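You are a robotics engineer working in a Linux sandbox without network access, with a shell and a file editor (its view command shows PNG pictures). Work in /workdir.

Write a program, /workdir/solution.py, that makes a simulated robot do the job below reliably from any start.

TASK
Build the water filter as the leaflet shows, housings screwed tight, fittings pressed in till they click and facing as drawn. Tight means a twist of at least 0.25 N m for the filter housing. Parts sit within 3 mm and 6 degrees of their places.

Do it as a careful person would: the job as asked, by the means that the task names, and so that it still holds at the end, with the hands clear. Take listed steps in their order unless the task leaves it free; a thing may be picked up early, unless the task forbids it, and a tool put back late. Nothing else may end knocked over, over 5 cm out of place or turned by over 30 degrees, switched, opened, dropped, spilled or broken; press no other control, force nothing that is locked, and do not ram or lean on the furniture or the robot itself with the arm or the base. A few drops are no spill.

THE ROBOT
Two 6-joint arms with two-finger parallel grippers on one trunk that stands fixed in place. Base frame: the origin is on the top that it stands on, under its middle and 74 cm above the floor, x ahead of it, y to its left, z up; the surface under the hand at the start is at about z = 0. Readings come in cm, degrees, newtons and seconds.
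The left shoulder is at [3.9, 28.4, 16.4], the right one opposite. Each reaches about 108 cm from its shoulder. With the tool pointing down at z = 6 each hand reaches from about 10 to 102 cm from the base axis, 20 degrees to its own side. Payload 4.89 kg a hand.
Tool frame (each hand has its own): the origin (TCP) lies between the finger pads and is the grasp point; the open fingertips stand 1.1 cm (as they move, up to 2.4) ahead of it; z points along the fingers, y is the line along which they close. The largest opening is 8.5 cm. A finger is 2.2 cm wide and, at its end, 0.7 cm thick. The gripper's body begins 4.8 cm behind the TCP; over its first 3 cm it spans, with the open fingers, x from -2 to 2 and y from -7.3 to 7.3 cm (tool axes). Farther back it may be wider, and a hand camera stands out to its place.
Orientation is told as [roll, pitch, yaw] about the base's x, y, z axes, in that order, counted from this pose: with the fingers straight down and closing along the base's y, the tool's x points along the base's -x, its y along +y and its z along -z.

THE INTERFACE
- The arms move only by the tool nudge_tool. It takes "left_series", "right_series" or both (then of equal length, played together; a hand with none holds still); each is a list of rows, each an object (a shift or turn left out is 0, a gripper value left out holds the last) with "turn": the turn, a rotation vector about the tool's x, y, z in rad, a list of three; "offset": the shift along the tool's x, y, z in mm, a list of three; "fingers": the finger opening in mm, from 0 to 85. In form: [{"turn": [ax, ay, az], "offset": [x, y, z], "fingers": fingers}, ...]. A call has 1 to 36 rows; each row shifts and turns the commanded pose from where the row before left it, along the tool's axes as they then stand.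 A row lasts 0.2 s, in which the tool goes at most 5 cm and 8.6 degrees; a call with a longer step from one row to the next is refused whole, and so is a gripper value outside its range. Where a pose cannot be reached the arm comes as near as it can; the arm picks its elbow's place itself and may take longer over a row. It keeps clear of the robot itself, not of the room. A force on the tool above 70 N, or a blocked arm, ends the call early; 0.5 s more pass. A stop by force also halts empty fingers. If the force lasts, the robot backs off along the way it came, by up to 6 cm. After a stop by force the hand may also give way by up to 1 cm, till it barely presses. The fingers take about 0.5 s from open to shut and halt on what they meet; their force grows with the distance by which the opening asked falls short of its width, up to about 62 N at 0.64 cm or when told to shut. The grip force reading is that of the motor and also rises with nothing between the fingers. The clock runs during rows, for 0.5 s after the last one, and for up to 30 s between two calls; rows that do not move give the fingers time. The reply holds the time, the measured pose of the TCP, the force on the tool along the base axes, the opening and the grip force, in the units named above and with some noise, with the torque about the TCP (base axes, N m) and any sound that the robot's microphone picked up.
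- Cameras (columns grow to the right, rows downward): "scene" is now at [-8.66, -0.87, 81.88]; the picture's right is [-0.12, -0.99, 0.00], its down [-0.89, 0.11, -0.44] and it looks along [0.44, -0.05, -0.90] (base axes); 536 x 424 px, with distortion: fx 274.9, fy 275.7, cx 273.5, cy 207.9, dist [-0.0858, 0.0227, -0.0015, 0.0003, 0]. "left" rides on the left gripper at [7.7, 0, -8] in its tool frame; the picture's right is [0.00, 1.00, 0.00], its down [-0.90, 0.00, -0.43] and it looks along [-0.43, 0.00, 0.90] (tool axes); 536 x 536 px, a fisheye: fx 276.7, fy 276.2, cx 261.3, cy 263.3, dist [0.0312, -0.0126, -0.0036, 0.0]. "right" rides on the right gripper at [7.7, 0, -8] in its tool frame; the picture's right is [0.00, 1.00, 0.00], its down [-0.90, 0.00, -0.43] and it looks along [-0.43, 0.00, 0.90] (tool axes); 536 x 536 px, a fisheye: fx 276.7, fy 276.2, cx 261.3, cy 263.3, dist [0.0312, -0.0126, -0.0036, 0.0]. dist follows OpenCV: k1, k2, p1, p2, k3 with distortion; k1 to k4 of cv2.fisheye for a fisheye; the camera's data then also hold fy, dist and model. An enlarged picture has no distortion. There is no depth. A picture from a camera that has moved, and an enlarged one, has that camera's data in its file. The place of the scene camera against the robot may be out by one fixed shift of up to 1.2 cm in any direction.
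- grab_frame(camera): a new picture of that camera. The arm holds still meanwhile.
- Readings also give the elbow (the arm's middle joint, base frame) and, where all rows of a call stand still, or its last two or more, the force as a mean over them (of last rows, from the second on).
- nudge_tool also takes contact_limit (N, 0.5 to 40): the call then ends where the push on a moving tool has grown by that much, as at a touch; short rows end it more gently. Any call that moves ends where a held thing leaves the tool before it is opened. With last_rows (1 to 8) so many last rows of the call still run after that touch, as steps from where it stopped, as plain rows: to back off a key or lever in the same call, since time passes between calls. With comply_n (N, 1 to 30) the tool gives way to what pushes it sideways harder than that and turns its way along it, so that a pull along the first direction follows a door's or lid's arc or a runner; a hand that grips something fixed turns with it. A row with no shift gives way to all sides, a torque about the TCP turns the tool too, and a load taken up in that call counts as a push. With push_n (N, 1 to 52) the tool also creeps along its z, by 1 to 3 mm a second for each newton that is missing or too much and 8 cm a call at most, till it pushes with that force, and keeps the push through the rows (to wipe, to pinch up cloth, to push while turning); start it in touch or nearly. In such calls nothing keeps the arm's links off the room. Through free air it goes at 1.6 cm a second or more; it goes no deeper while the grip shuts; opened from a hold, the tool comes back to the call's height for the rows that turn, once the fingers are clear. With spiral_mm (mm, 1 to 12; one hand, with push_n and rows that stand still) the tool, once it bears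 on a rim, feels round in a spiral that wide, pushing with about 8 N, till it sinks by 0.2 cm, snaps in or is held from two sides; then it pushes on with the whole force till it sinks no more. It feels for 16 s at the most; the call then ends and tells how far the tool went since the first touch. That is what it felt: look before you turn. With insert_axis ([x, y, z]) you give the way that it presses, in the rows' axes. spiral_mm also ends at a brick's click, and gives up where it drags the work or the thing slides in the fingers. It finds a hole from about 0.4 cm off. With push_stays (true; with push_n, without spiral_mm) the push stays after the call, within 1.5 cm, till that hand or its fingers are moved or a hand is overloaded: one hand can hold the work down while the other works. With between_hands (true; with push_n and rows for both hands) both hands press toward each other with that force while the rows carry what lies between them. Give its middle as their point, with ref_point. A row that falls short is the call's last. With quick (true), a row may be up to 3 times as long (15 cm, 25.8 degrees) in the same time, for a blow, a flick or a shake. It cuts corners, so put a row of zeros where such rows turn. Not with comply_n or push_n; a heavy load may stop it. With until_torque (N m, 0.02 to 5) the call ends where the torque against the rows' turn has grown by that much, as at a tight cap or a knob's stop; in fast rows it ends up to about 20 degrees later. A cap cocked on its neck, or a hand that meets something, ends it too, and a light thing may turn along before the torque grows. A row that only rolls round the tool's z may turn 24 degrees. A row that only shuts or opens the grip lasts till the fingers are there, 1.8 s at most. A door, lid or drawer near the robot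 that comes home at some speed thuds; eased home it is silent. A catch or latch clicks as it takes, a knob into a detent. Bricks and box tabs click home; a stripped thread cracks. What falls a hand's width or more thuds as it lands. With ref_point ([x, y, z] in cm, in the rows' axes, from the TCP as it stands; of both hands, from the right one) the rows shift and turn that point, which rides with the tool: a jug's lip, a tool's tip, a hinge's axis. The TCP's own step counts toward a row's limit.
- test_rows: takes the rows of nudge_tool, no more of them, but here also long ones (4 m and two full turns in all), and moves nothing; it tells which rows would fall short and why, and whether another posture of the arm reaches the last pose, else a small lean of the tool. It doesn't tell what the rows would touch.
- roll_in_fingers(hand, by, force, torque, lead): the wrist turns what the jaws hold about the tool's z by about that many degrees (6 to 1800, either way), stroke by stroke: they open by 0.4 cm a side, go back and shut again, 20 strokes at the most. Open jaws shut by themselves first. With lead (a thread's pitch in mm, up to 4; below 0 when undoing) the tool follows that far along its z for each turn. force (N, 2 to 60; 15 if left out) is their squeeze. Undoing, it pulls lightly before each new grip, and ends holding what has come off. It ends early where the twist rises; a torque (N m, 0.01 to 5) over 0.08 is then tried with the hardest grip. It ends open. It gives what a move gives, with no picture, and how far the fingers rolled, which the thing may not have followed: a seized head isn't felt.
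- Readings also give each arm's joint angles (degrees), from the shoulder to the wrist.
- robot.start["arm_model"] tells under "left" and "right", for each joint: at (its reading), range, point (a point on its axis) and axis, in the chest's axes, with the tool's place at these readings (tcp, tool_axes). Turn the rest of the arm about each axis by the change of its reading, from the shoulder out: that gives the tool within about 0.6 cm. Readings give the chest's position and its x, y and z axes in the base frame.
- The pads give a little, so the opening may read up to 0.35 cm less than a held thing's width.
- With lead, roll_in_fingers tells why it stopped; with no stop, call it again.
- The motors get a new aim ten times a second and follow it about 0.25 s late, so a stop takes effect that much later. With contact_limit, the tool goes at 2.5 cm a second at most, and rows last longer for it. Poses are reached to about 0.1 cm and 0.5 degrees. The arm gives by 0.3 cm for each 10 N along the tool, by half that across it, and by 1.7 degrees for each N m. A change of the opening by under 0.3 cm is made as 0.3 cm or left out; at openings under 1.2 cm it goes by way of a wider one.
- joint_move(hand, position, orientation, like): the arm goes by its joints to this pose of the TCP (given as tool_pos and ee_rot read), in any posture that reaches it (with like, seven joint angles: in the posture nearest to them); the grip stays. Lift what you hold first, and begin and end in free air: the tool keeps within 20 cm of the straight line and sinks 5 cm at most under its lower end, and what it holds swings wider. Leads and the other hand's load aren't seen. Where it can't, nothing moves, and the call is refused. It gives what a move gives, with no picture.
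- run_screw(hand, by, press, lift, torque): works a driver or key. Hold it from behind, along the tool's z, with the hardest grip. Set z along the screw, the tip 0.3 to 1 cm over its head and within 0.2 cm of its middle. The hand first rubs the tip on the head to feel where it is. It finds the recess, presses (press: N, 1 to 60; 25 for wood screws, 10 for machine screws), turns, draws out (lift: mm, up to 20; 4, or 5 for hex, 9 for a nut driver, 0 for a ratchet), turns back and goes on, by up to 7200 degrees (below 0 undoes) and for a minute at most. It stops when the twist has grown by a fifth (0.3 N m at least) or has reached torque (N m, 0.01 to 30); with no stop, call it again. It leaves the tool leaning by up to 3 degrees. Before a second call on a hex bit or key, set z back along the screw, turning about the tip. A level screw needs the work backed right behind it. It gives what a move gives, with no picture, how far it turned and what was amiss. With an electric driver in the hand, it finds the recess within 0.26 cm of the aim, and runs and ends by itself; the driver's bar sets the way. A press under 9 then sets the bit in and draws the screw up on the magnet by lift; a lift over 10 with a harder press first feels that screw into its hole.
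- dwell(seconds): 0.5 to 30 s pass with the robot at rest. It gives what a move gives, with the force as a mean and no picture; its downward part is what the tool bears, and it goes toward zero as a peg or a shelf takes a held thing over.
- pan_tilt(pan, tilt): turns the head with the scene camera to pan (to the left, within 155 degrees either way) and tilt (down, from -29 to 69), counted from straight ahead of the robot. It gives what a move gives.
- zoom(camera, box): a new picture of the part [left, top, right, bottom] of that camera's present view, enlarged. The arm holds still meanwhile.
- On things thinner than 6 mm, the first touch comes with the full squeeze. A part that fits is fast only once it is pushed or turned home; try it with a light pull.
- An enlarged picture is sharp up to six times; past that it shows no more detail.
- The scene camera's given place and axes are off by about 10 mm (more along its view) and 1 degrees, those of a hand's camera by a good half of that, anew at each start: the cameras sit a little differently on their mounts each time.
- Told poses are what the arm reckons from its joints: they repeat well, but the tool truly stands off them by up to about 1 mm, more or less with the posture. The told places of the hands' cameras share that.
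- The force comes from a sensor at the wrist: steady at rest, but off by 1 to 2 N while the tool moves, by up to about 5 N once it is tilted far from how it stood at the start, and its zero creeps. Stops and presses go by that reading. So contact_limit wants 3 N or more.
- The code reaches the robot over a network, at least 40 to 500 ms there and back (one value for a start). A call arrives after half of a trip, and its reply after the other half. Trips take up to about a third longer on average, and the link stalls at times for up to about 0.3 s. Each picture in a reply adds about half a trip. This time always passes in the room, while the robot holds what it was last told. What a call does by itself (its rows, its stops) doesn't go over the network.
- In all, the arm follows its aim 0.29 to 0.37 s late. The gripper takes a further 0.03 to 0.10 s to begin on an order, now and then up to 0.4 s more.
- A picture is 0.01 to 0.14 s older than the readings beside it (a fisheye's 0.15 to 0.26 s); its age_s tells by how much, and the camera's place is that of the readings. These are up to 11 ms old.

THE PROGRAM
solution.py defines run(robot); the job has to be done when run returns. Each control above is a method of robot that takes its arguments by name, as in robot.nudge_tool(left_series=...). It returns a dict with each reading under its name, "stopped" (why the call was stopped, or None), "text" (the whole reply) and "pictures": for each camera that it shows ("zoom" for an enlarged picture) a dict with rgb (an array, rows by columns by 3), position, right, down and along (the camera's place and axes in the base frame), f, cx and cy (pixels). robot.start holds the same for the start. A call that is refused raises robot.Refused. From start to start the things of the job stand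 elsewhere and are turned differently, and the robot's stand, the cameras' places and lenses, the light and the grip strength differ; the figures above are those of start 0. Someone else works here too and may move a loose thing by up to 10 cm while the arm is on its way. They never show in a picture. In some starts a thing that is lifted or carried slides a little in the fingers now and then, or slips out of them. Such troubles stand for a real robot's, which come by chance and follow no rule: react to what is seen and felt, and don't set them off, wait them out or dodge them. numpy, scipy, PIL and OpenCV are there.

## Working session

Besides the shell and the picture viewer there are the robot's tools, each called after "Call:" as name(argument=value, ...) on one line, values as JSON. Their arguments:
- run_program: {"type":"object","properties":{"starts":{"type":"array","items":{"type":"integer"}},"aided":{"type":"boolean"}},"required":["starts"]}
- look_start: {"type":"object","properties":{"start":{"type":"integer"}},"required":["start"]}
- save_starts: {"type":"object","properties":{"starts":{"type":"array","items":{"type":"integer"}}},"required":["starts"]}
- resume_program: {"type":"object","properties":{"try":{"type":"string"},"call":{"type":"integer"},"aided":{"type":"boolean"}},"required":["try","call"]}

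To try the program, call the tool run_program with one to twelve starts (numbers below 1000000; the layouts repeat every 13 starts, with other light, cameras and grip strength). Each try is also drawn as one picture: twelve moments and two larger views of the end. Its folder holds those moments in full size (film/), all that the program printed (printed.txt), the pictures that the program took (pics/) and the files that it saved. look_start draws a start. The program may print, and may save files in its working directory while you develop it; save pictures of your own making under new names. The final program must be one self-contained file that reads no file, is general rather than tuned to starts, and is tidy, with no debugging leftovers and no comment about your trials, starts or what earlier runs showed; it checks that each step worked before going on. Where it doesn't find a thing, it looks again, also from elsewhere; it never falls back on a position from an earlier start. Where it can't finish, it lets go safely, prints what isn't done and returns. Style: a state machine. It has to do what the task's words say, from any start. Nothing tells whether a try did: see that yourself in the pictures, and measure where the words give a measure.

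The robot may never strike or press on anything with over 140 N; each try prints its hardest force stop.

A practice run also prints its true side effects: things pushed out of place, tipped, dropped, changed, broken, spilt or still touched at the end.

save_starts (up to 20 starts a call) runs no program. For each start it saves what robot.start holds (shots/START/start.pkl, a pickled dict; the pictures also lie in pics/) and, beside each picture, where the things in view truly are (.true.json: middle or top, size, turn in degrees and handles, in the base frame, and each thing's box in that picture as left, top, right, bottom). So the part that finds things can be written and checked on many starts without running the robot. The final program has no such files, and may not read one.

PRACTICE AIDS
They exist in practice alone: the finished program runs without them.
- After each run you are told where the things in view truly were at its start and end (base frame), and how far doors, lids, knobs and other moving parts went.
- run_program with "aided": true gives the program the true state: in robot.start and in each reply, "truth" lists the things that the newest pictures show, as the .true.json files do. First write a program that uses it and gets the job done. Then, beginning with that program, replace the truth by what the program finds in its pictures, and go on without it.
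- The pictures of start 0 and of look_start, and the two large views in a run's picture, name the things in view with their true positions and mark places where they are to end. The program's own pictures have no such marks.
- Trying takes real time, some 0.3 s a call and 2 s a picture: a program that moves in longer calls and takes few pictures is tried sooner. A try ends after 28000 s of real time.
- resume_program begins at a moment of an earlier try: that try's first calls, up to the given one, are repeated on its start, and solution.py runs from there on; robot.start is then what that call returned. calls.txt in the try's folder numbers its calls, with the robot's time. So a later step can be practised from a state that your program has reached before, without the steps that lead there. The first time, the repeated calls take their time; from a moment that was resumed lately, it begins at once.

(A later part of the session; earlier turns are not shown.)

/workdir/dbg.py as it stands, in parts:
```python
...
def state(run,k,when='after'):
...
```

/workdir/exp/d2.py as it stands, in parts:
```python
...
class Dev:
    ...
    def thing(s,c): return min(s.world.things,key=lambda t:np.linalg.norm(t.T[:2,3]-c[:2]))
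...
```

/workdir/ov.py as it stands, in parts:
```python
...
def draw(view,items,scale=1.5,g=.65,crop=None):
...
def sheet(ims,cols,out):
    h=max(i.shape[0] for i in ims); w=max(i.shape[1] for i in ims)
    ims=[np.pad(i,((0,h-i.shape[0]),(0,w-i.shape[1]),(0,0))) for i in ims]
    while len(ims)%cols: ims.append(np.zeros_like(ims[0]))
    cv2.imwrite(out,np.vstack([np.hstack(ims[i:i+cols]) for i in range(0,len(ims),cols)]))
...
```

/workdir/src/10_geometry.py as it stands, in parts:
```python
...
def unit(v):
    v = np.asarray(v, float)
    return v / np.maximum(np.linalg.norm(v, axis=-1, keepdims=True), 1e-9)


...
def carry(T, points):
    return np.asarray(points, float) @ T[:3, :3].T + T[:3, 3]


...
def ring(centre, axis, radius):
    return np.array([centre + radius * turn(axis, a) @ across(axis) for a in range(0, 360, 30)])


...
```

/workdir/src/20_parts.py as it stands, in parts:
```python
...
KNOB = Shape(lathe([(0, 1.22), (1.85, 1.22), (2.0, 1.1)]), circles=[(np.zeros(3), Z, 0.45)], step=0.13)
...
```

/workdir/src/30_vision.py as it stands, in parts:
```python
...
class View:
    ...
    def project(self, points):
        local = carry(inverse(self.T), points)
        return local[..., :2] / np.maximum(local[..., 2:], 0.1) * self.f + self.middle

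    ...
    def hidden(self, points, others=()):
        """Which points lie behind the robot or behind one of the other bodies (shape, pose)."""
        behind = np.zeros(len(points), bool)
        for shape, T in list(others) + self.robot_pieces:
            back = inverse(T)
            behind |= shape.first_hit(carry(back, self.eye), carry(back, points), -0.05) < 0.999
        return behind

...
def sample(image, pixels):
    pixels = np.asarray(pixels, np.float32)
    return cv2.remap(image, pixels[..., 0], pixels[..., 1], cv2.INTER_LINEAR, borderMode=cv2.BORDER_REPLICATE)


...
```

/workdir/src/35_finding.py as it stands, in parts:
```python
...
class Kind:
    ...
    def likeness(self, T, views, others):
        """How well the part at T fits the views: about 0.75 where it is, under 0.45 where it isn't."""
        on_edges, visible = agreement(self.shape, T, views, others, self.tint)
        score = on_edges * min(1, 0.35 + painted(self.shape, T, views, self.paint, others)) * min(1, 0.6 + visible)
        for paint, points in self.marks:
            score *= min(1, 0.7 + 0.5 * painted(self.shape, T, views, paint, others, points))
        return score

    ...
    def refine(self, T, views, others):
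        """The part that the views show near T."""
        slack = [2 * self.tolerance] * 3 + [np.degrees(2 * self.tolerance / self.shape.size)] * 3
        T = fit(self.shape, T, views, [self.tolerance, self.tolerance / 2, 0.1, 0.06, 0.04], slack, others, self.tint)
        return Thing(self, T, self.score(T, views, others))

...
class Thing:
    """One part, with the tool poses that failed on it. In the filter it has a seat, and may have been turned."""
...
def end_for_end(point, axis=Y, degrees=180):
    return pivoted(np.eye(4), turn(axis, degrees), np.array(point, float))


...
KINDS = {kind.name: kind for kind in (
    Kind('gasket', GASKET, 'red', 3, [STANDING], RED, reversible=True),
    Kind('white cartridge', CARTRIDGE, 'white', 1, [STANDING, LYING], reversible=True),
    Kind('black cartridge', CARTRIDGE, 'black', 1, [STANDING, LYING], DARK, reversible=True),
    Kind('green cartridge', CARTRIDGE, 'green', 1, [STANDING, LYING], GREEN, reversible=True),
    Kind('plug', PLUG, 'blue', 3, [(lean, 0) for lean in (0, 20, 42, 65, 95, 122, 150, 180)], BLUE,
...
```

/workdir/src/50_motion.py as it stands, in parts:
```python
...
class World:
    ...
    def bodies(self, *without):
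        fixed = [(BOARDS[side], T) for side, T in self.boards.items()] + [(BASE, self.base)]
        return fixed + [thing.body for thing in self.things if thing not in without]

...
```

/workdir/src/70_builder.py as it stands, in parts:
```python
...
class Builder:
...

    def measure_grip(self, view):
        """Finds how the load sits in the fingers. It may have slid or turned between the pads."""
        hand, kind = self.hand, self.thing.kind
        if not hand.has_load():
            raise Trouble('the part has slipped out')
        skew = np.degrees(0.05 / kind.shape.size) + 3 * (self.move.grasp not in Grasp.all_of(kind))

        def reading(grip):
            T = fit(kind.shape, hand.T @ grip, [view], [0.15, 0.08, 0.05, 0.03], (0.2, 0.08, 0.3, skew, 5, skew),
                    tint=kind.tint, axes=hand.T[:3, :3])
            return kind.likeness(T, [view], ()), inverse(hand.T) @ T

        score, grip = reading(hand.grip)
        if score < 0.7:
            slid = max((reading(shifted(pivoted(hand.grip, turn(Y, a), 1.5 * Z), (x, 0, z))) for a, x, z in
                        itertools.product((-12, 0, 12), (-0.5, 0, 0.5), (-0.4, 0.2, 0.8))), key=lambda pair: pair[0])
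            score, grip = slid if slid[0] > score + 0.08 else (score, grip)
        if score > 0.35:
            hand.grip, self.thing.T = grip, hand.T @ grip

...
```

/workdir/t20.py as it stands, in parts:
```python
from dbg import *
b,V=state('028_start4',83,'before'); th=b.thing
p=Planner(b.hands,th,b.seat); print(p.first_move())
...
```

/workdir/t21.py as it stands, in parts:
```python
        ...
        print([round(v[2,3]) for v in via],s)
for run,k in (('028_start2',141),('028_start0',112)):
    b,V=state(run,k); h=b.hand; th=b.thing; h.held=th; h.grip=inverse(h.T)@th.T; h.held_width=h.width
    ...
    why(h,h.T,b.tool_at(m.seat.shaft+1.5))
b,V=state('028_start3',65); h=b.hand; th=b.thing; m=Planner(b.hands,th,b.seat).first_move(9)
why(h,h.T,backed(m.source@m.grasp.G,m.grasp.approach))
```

```bash
cd /workdir && export OMP_NUM_THREADS=1 && cat > t22.py <<'E'
from dbg import *
ims=[]
for run,ks in (('028_start3',(86,87,88)),('028_start2',(93,94,95)),('028_start4',(59,60,61))):
  for k in ks:
    b,V=state(run,k)
    v=V[-1] if k!=ks[1] else V[0]
    c=v.project(carry(v.tool,(0,0,2.2))); im=draw(v,[b.thing.body+((0,0,255),)],2.0); x,y=(c*2).astype(int); im=cv2.copyMakeBorder(im,200,200,200,200,0)[y+30:y+370,x+10:x+390].copy()
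    cv2.putText(im,'%s [%s] #%d'%(run[-1],k,v.n),(3,16),0,.5,(255,255,0),1); ims.append(im)
sheet(ims,3,'v/a.png')
E
python3 t22.py
```

```text
(no output)
```

View /workdir/v/a.png

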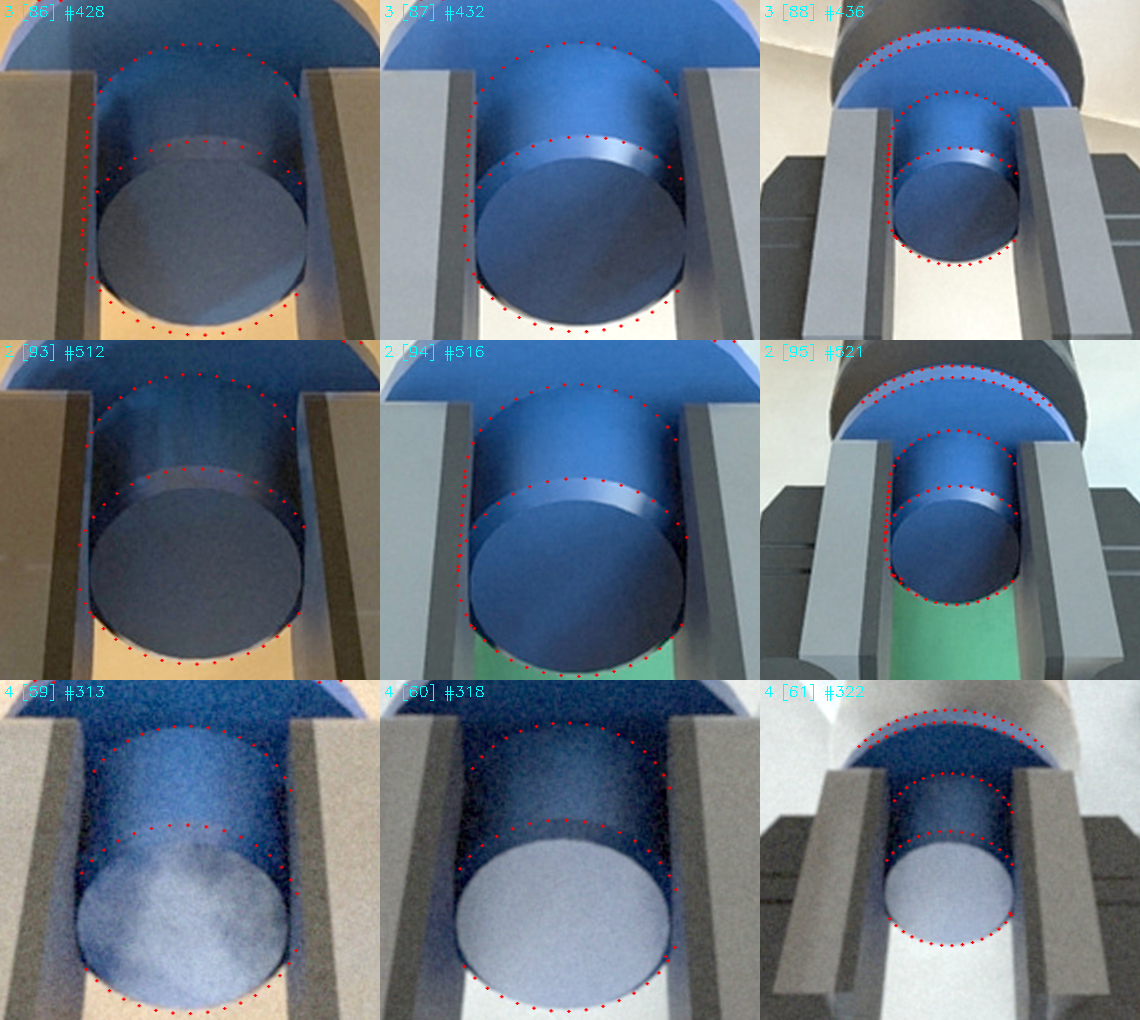

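```bash
cd /workdir && sed -n '/^\[77\]/,/^\[81\]/p;/^\[98\]/,/^\[102\]/p' runs/028_start2/detail.txt | grep -vE "zoom|first_move" | sed 's/  */ /g' | cut -c1-170; echo; for s in 0 2 3 4; do awk '/^\[/{seat=$6; st=$2} /measure_grip/{if (seat ~ /housing|gauge|elbow/ && st ~ /pick|align/) print substr(seat,1,3), substr(st,1,1), $0}' runs/028_start$s/log.txt | sed 's/  */ /g; s/measure_grip//; s/ at \[[^]]*\]//; s/ y-*[0-9.]*//g; s/| true \[[^]]*\]/|/; s/\[ /[/g; s/ \]/]/g; s/0\.\([0-9]\)/.\1/g'; done
```

```text
[77] pick #433 t584 real936 green cartridge at the green dot
 #434 nudge l n1 f49.0 -> [45.12, 38.98, 14.81] [-34.2, 7.9, -100.0] w4.90 g0 F[-1.2, 1.4, 1.8] M[-0.24, -0.26, 0.15] 
 #436 nudge l n3 f -> [40.68, 38.83, 10.19] [-20.9, 28.1, -100.0] w4.90 g0 F[-0.8, 0.5, 1.2] M[-0.18, -0.07, 0.02] 
 #437 nudge l n4 {'contact_limit': 12} f -> [36.43, 38.58, 5.5] [-0.4, 44.8, -92.8] w4.90 g0 F[-0.6, 0.6, 1.0] M[-0.21, 0.04, -0.07] 
 fit in pick moved [-0.02 -0. -0. ] [-0.1 0. -0.1] agree 0.79 vis 1.00 0.79 | true [36.7, 45.3, 1.6] t90 y-3.0 err [ 0.05 -0.11 0.13]
 #439 nudge l n8 {'contact_limit': 6} f -> [36.49, 41.24, 2.92] [-0.4, 44.8, -92.8] w4.90 g0 F[-0.4, 0.5, 1.4] M[-0.24, 0.06, -0.04] 
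 #440 nudge l n2 f -> [36.6, 41.1, 2.8] [-0.5, 44.8, -92.9] w4.90 g0 F[-0.2, 0.5, 1.3] M[-0.24, 0.09, -0.01] 
 #441 nudge l n2 f -> [36.56, 41.2, 2.81] [-0.5, 44.8, -92.8] w4.90 g0 F[-0.2, 0.4, 1.1] M[-0.21, 0.09, -0.02] 
 #442 nudge l n1 f27.5 -> [36.57, 41.2, 2.81] [-0.5, 44.8, -92.8] w3.28 g34 F[-0.3, 0.4, 1.3] M[-0.2, 0.06, -0.06] 
 #443 nudge l n5 f -> [36.58, 41.21, 5.96] [-0.5, 44.7, -92.8] w3.28 g34 F[-0.2, 0.6, 0.6] M[-0.26, 0.08, -0.03] 
 measure_grip 0.88 d[0.02 0.11 0.02] r[-0.4 0.2 -0.1] w3.28 at [37.03 49.52 4.83] t89.9 y85 | true [36.7, 45.3, 4.8] t90 y-3.0 err [ 0.14 -0.03 0.03] 
[78] bring #444 t600 real949 green cartridge at the green dot
 #446 nudge l n17 f -> [35.41, -5.33, 21.58] [0.2, -45.1, -111.3] w3.28 g34 F[-1.9, 0.2, 1.2] M[0.21, -0.3, 0.24] 
 measure_grip 0.89 d[-0.03 0.12 0.1 ] r[-0.4 0.3 -0.1] w3.28 at [35.11 -6.5 13.25] t0.4 y69 | true [35.0, -6.4, 17.4] t180 y-21.0 err [ 0.08 -0.1 0.1 ] 
 follow_base True 0.78 [28.07 -1.45 -0. ] t0.0 y-36 | true [28.1, -1.3] y-36.0 
[79] align #448 t604 real957 green cartridge at the green dot
 #449 nudge l n2 f -> [35.3, -5.23, 21.56] [0.2, -45.0, -111.4] w3.28 g34 F[-1.5, -0.5, 1.5] M[0.3, -0.29, 0.17] 
 #450 nudge l n16 {'contact_limit': 6} f -> [35.35, -5.11, 13.77] [0.2, -45.1, -111.3] w3.28 g34 F[-1.2, -0.6, 1.6] M[0.32, -0.27, 0.15] 
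 measure_grip 0.79 d[0.32 0.12 0.05] r[-0.3 3.1 -0.2] w3.28 at [35.15 -6.01 5.23] t3.0 y69 | true [35.0, -6.1, 9.6] t180 y-21.0 err [ 0.05 -0.11 -0.13] 
 fit in align moved [ 0.08 -0.05 0.03] [-0. -0. -0.1] agree 0.86 vis 0.59 
 #452 nudge l n2 f -> [35.45, -5.21, 14.0] [-0.5, -48.2, -110.9] w3.28 g34 F[-1.4, 0.1, 1.1] M[0.21, -0.26, 0.2] 
 measure_grip 0.77 d[0.28 0.12 0.12] r[-0.4 2.6 -0.1] w3.28 at [34.99 -6.59 5.5 ] t0.7 y69 | true [35.0, -6.4, 9.9] t177 y-21.0 err [ 0.02 -0.15 -0.16] 
 fit in align moved [-0.01 0.03 0. ] [-0. 0. -0.1] agree 0.86 vis 0.67 
 #454 nudge l n2 f -> [35.43, -5.1, 13.99] [-0.4, -48.2, -110.9] w3.28 g34 F[-0.8, 0.0, 1.3] M[0.25, -0.22, 0.14] 
 #455 nudge l n2 f -> [35.35, -5.22, 13.98] [0.0, -47.5, -111.7] w3.28 g34 F[-1.0, 0.0, 1.5] M[0.26, -0.23, 0.15] 
[80] insert #455 t613 real968 green cartridge at the green dot
 #456 nudge l n14 {'contact_limit': 5} f -> [35.43, -5.18, 13.1] [0.0, -47.3, -111.7] w3.28 g34 F[-0.6, 0.5, 1.2] M[0.33, -0.28, 0.16] stopped in row 7 (left hand): the f
 #457 nudge l n1 f39.8 -> [35.44, -5.27, 13.21] [0.0, -47.3, -111.7] w4.00 g0 F[-1.3, -0.3, 2.0] M[0.26, -0.25, 0.17] 
 #458 nudge l n5 f -> [36.36, -2.71, 15.6] [0.0, -47.4, -111.7] w4.00 g0 F[-1.5, -0.3, 2.0] M[0.26, -0.29, 0.18] 
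 release at [35.05 -6.45 4.57] t0.3 y69 height 1.34 
[81] inspect #458 t617 real974 green cartridge at the green dot
[98] pick #530 t718 real1092 plug at the black dot
 #532 nudge l n13 f -> [47.98, 36.01, 46.04] [0.2, 0.2, -0.1] w2.30 g0 F[-0.5, -0.3, 0.7] M[0.03, -0.07, 0.0] 
 #533 nudge r n1 f31.8 -> [47.97, -35.89, 46.03] [-0.3, -0.2, 0.2] w3.24 g0 F[0.5, -0.9, 0.3] M[0.12, 0.06, 0.0] 
 #535 nudge r n9 f -> [31.7, -7.62, 23.02] [-0.5, -0.1, -4.3] w3.24 g0 F[0.0, -0.9, 0.2] M[0.13, -0.01, -0.02] 
 #536 nudge r n4 {'contact_limit': 12} f -> [28.14, -1.31, 17.88] [-0.6, -0.2, -5.7] w3.24 g0 F[0.3, -0.7, 0.1] M[0.1, 0.04, 0.01] 
 fit in pick moved [-0.09 0.19 -0. ] [ 0. -0. 0.] agree 0.77 vis 1.00 0.77 | true [28.1, -1.3, 12.2] t1 y-171.0 err [-0.05 0.15 0.1 ]
 #538 nudge r n2 f -> [28.03, -1.11, 17.9] [-0.6, -0.2, -5.7] w3.24 g0 F[-0.3, -0.5, 0.7] M[0.07, -0.07, -0.01] 
 #539 nudge r n7 {'contact_limit': 6} f -> [28.06, -1.08, 14.91] [-0.6, -0.2, -5.7] w3.24 g0 F[-0.5, -0.1, 0.1] M[0.0, -0.07, 0.01] 
 #540 nudge r n1 f8.3 -> [28.06, -1.09, 14.93] [-0.6, -0.2, -6.2] w1.58 g42 F[-0.5, -0.8, 0.1] M[0.1, -0.06, 0.0] 
 #541 nudge r n5 f -> [28.04, -1.11, 18.1] [-0.6, -0.2, -6.2] w1.58 g41 F[-0.4, 0.3, -0.5] M[-0.04, -0.05, -0.01] 
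 measure_grip 0.68 d[0.01 0.01 0.04] r[-0.2 0.3 0.3] w1.58 at [28.04 -1.13 14.32] t0.4 y-7 | true [28.1, -1.2, 15.4] t1 y-171.0 err [-0.06 0.07 0.07] 
[99] bring #542 t736 real1109 plug at the black dot
 #544 nudge r n2 {'contact_limit': 12} f -> [28.14, -1.46, 18.51] [0.0, -0.6, -5.7] w1.58 g41 F[0.1, -0.3, -0.5] M[0.05, 0.04, 0.0] 
 measure_grip 0.68 d[0.02 0.03 0.06] r[-0.1 0.7 0.3] w1.58 at [28.16 -1.43 14.7 ] t0.2 y-6 | true [28.2, -1.5, 15.8] t1 y-170.0 err [-0.04 0.07 0.05] 
 follow_base True 0.86 [28.08 -1.2 -0. ] t0.0 y-36 | true [28.1, -1.3] y-36.0 
[100] align #546 t738 real1114 plug at the black dot
 #547 nudge r n2 f -> [28.03, -1.27, 18.48] [0.0, -0.6, -5.7] w1.58 g41 F[0.0, 0.2, -0.5] M[-0.05, 0.01, -0.01] 
 #548 nudge r n6 {'contact_limit': 6} f -> [28.05, -1.24, 15.95] [0.0, -0.5, -5.7] w1.58 g41 F[-0.1, 0.2, -0.2] M[-0.01, 0.05, 0.0] 
 measure_grip 0.70 d[ 0.48 0.07 -0.39] r[-0. 0.8 0.3] w1.58 at [27.61 -1.12 12.59] t0.3 y-6 | true [28.1, -1.3, 13.3] t1 y-170.0 err [-0.48 0.18 0.44] 
 fit in align moved [ 0.02 0.03 -0. ] [-0. -0. 0.] agree 0.78 vis 0.74 
 #550 nudge r n2 f -> [28.49, -1.3, 15.52] [0.0, -0.5, -5.7] w1.58 g41 F[-0.9, 0.2, -0.8] M[-0.02, 0.02, 0.0] 
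 measure_grip 0.67 d[ 0.49 0.09 -0.37] r[ 0.1 -0.3 0.3] w1.58 at [28.04 -1.16 12.14] t0.8 y-6 | true [28.5, -1.3, 12.8] t1 y-170.0 err [-0.47 0.14 0.49] 
 fit in align moved [ 0.12 -0.02 0. ] [0. 0. 0.] agree 0.73 vis 0.74 
 #552 nudge r n2 f -> [28.74, -1.29, 15.53] [-0.1, 0.2, -5.7] w1.58 g41 F[-0.6, 0.0, -0.5] M[0.06, 0.11, 0.0] 
 measure_grip 0.78 d[ 0.2 0.13 -0.53] r[ 0.1 -11.8 0.3] w1.58 at [28.55 -1.14 12.32] t11.6 y-6 | true [28.8, -1.3, 12.9] t2 y-170.0 err [-0.48 0.19 0.55] 
 fit in align moved [0.15 0.03 0. ] [0. 0. 0.] agree 0.74 vis 0.74 
 #554 nudge r n3 f -> [29.27, -1.46, 15.24] [0.2, 11.9, -6.3] w1.58 g41 F[-0.4, -0.3, 0.0] M[-0.05, -0.11, 0.03] 
 #555 nudge r n2 f -> [29.15, -1.32, 15.25] [0.2, 11.8, -6.3] w1.58 g41 F[0.3, -0.6, -0.5] M[-0.06, -0.1, 0.02] 
 #556 nudge r n2 f -> [29.17, -1.44, 15.22] [0.3, 11.9, -6.2] w1.58 g42 F[-0.1, -0.2, -0.5] M[0.08, -0.07, 0.0] 
[101] insert #556 t749 real1135 plug at the black dot
 #557 nudge r n9 {'contact_limit': 20} f -> [29.17, -1.35, 14.83] [0.3, 11.8, -6.3] w1.58 g41 F[0.5, 0.1, -0.1] M[0.05, -0.05, 0.03] stopped in row 8 (right hand): the fo
 #558 nudge r n2 {'push_n': 20, 'spiral_mm': 4} f -> [29.12, -1.32, 14.63] [0.1, 12.3, -6.7] w1.55 g42 F[-2.3, -2.3, 9.0] M[-0.12, 0.27, 0.05] 
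 #559 nudge r n1 f22.800000000000004 -> [29.11, -1.33, 14.64] [0.1, 12.2, -6.8] w2.23 g0 F[0.4, -0.3, -0.4] M[0.03, 0.09, 0.01] 
 #560 nudge r n4 f -> [29.75, -1.36, 17.3] [0.1, 11.8, -6.8] w2.23 g0 F[-0.3, -0.4, -0.2] M[0.05, -0.01, 0.01] 
 release at [28.27 -1.08 11.54] t0.5 y-7 height 0.64 
[102] inspect #560 t772 real1177 plug at the black dot

hou p  .75 d[.16 -.01 0.] r[-.2 1.1 -.2] w5.45 t.8 | t0 err [-.06 -.07 .01] 
hou a  .74 d[.09 -.04 .08] r[-.2 .9 -.2] w5.45 t.3 | t1 err [-.01 -.02 -.05] 
hou p  .74 d[.05 0. -.03] r[.1 .1 .3] w5.41 t.2 | t0 err [.08 -.23 .01] 
hou a  .78 d[.02 -.03 -.03] r[.2 -0. .3] w5.41 t.2 | t0 err [.06 -.18 .09] 
hou p  .79 d[-.15 -.02 .02] r[-.3 -.6 .3] w5.31 t9.8 | t90 err [.01 -0. .04] 
hou a  .79 d[-.19 -.01 .15] r[-.3 -.6 .3] w5.31 t.2 | t1 err [-.05 -.06 -.11] 
gau p  .79 d[-.02 .04 .07] r[.2 -.5 -.4] w6.04 t9.5 | t90 err [.04 -.05 -.1] 
gau p  .70 d[-.07 .03 -.05] r[.5 -.8 .4] w3.80 t91.4 | t90 err [.08 -.03 .07] 
gau a  .71 d[-.04 .06 .03] r[.7 -.8 .2] w3.80 t1.6 | t0 err [.13 .01 .06] 
elb p  .78 d[.16 -.02 -.32] r[-.3 11.8 -.3] w1.52 t9.3 | t90 err [.05 .25 .16] 
elb p  .72 d[.1 -.03 -.02] r[-.3 -.1 .2] w4.12 t88.4 | t90 err [-.08 -.06 .01] 
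elb a  .85 d[.12 .09 -.03] r[-.3 .1 .3] w4.12 t.5 | t2 err [-.01 .01 -.08] 
elb p  .84 d[.11 -.04 .01] r[-.1 1. .1] w1.95 t1.1 | t0 err [-.13 -.02 .03] 
elb a  .83 d[-.04 .07 .47] r[.2 -2.4 .2] w1.95 t1.5 | t3 err [.08 -.07 -.05] 
hou p  .77 d[-.02 .03 .07] r[.1 -.6 .3] w5.40 t9.7 | t90 err [.18 .07 .04] 
hou a  .82 d[.03 .07 .14] r[.1 .4 .3] w5.40 t.5 | t0 err [-.05 .09 -.21] 
hou p  .78 d[-.1 -.02 -.01] r[.1 -.3 .1] w5.44 t9.3 | t90 err [-.11 .03 .07] 
hou a  .74 d[-.16 -.01 0.] r[.1 -.3 .1] w5.44 t.3 | t1 err [.05 .08 -.17] 
hou p  .77 d[-.03 .03 .01] r[-.1 1.1 .3] w5.44 t9.1 | t90 err [-.02 .01 -.02] 
hou a  .82 d[-.03 .04 .09] r[-.1 1. .4] w5.44 t.5 | t0 err [-.08 .03 .04] 
gau p  .55 d[.13 .05 .18] r[.4 1.5 -.4] w3.82 t89.5 | t90 err [.09 .14 -.11] 
gau p  .78 d[-.14 .01 .13] r[0. .2 -.3] w3.82 t88.1 | t90 err [-.18 .05 -.09] 
gau p  .61 d[-.02 .01 -.07] r[.1 .2 0.] w3.82 t91.3 | t90 err [-.06 -.12 .16] 
gau a  .67 d[.14 -.01 -.04] r[-.1 1.9 .1] w3.82 t.2 | t0 err [.06 -.02 -.05] 
elb p  .79 d[-.06 .07 .04] r[.1 -.1 .4] w1.94 t.3 | t2 err [-.09 .04 .13] 
elb a  .84 d[-.09 .04 .03] r[.2 -.1 .8] w1.94 t.3 | t1 err [-.07 .07 .08] 
```

```bash
cd /workdir && export OMP_NUM_THREADS=1 && cat ed.py | head -20 && cat > t23.py <<'E'
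from dbg import *
def report(T,V,others):
    out=''
    for v in V:
        for h,sg in ((0,1),(2.0,-1)):
            face=carry(T,h*Z); f=-sg*unit(v.eye-face)@T[:3,2]
            if f>0.1:
                m,r=(np.median(sample(v.tones,v.project(carry(T,ring(h*Z,Z,r)))[None])[0].mean(axis=1)) for r in (0.2,0.8))
                out+=' #%d %s f%.2f c%.2f hid%d;'%(v.n,'foot' if h==0 else 'top',f,r-m,v.hidden(carry(T,ring(h*Z,Z,.8)),others).sum())
    return out
K=KINDS['knob']
for run,k in (('028_start2',167),('028_start2',168),('028_start2',172),('028_start2',173),('028_start0',155),('028_start0',156),('028_start0',157)):
    b,V=state(run,k); th=b.thing; others=b.world.bodies(th)
    if k in (168,173,156,157): V=V[-1:] if k!=157 else V[:1]
    for T in (th.T, th.T@end_for_end(KNOB.centre)):
        t=K.refine(T,V,others) if len(V)>1 else Thing(K,T,K.likeness(T,V,()))
        print(run,k,'%.2f'%t.score,report(t.T,V,others))
E
python3 t23.py
```

```text
def sub(p,*pairs):
    import glob
    p=glob.glob('/workdir/src/%s*'%p)[0] if p[:2].isdigit() else p; s=open(p).read()
    for a,b in zip(pairs[::2],pairs[1::2]):
        assert a in s,(p,a); s=s.replace(a,b)
    open(p,'w').write(s)
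def between(p,a,b,new):
    import glob
    p=glob.glob('/workdir/src/%s*'%p)[0] if p[:2].isdigit() else p; s=open(p).read()
    i=s.index(a); j=s.index(b,i) if b else len(s); open(p,'w').write(s[:i]+new+s[j:])
028_start2 167 0.71  #936 top f0.21 c-0.02 hid0; #939 foot f0.48 c0.02 hid0;
028_start2 167 0.70  #936 foot f0.22 c0.03 hid0; #939 top f0.47 c0.03 hid0;
028_start2 168 0.80 
028_start2 168 0.76 
028_start2 172 0.66  #966 top f0.95 c1.28 hid0;
028_start2 172 0.78  #966 foot f0.94 c1.36 hid0;
028_start2 173 0.74  #977 top f0.76 c1.29 hid0;
028_start2 173 0.59  #977 foot f0.76 c1.29 hid0;
028_start0 155 0.71  #827 top f1.00 c0.01 hid0; #830 top f0.76 c0.00 hid0;
028_start0 155 0.63  #827 foot f0.99 c0.01 hid0; #830 foot f0.75 c0.00 hid0;
028_start0 156 0.77  #840 top f0.77 c-0.07 hid0;
028_start0 156 0.61  #840 foot f0.77 c-0.07 hid0;
028_start0 157 0.74  #844 top f0.77 c-0.11 hid0;
028_start0 157 0.56  #844 foot f0.77 c-0.11 hid0;
```

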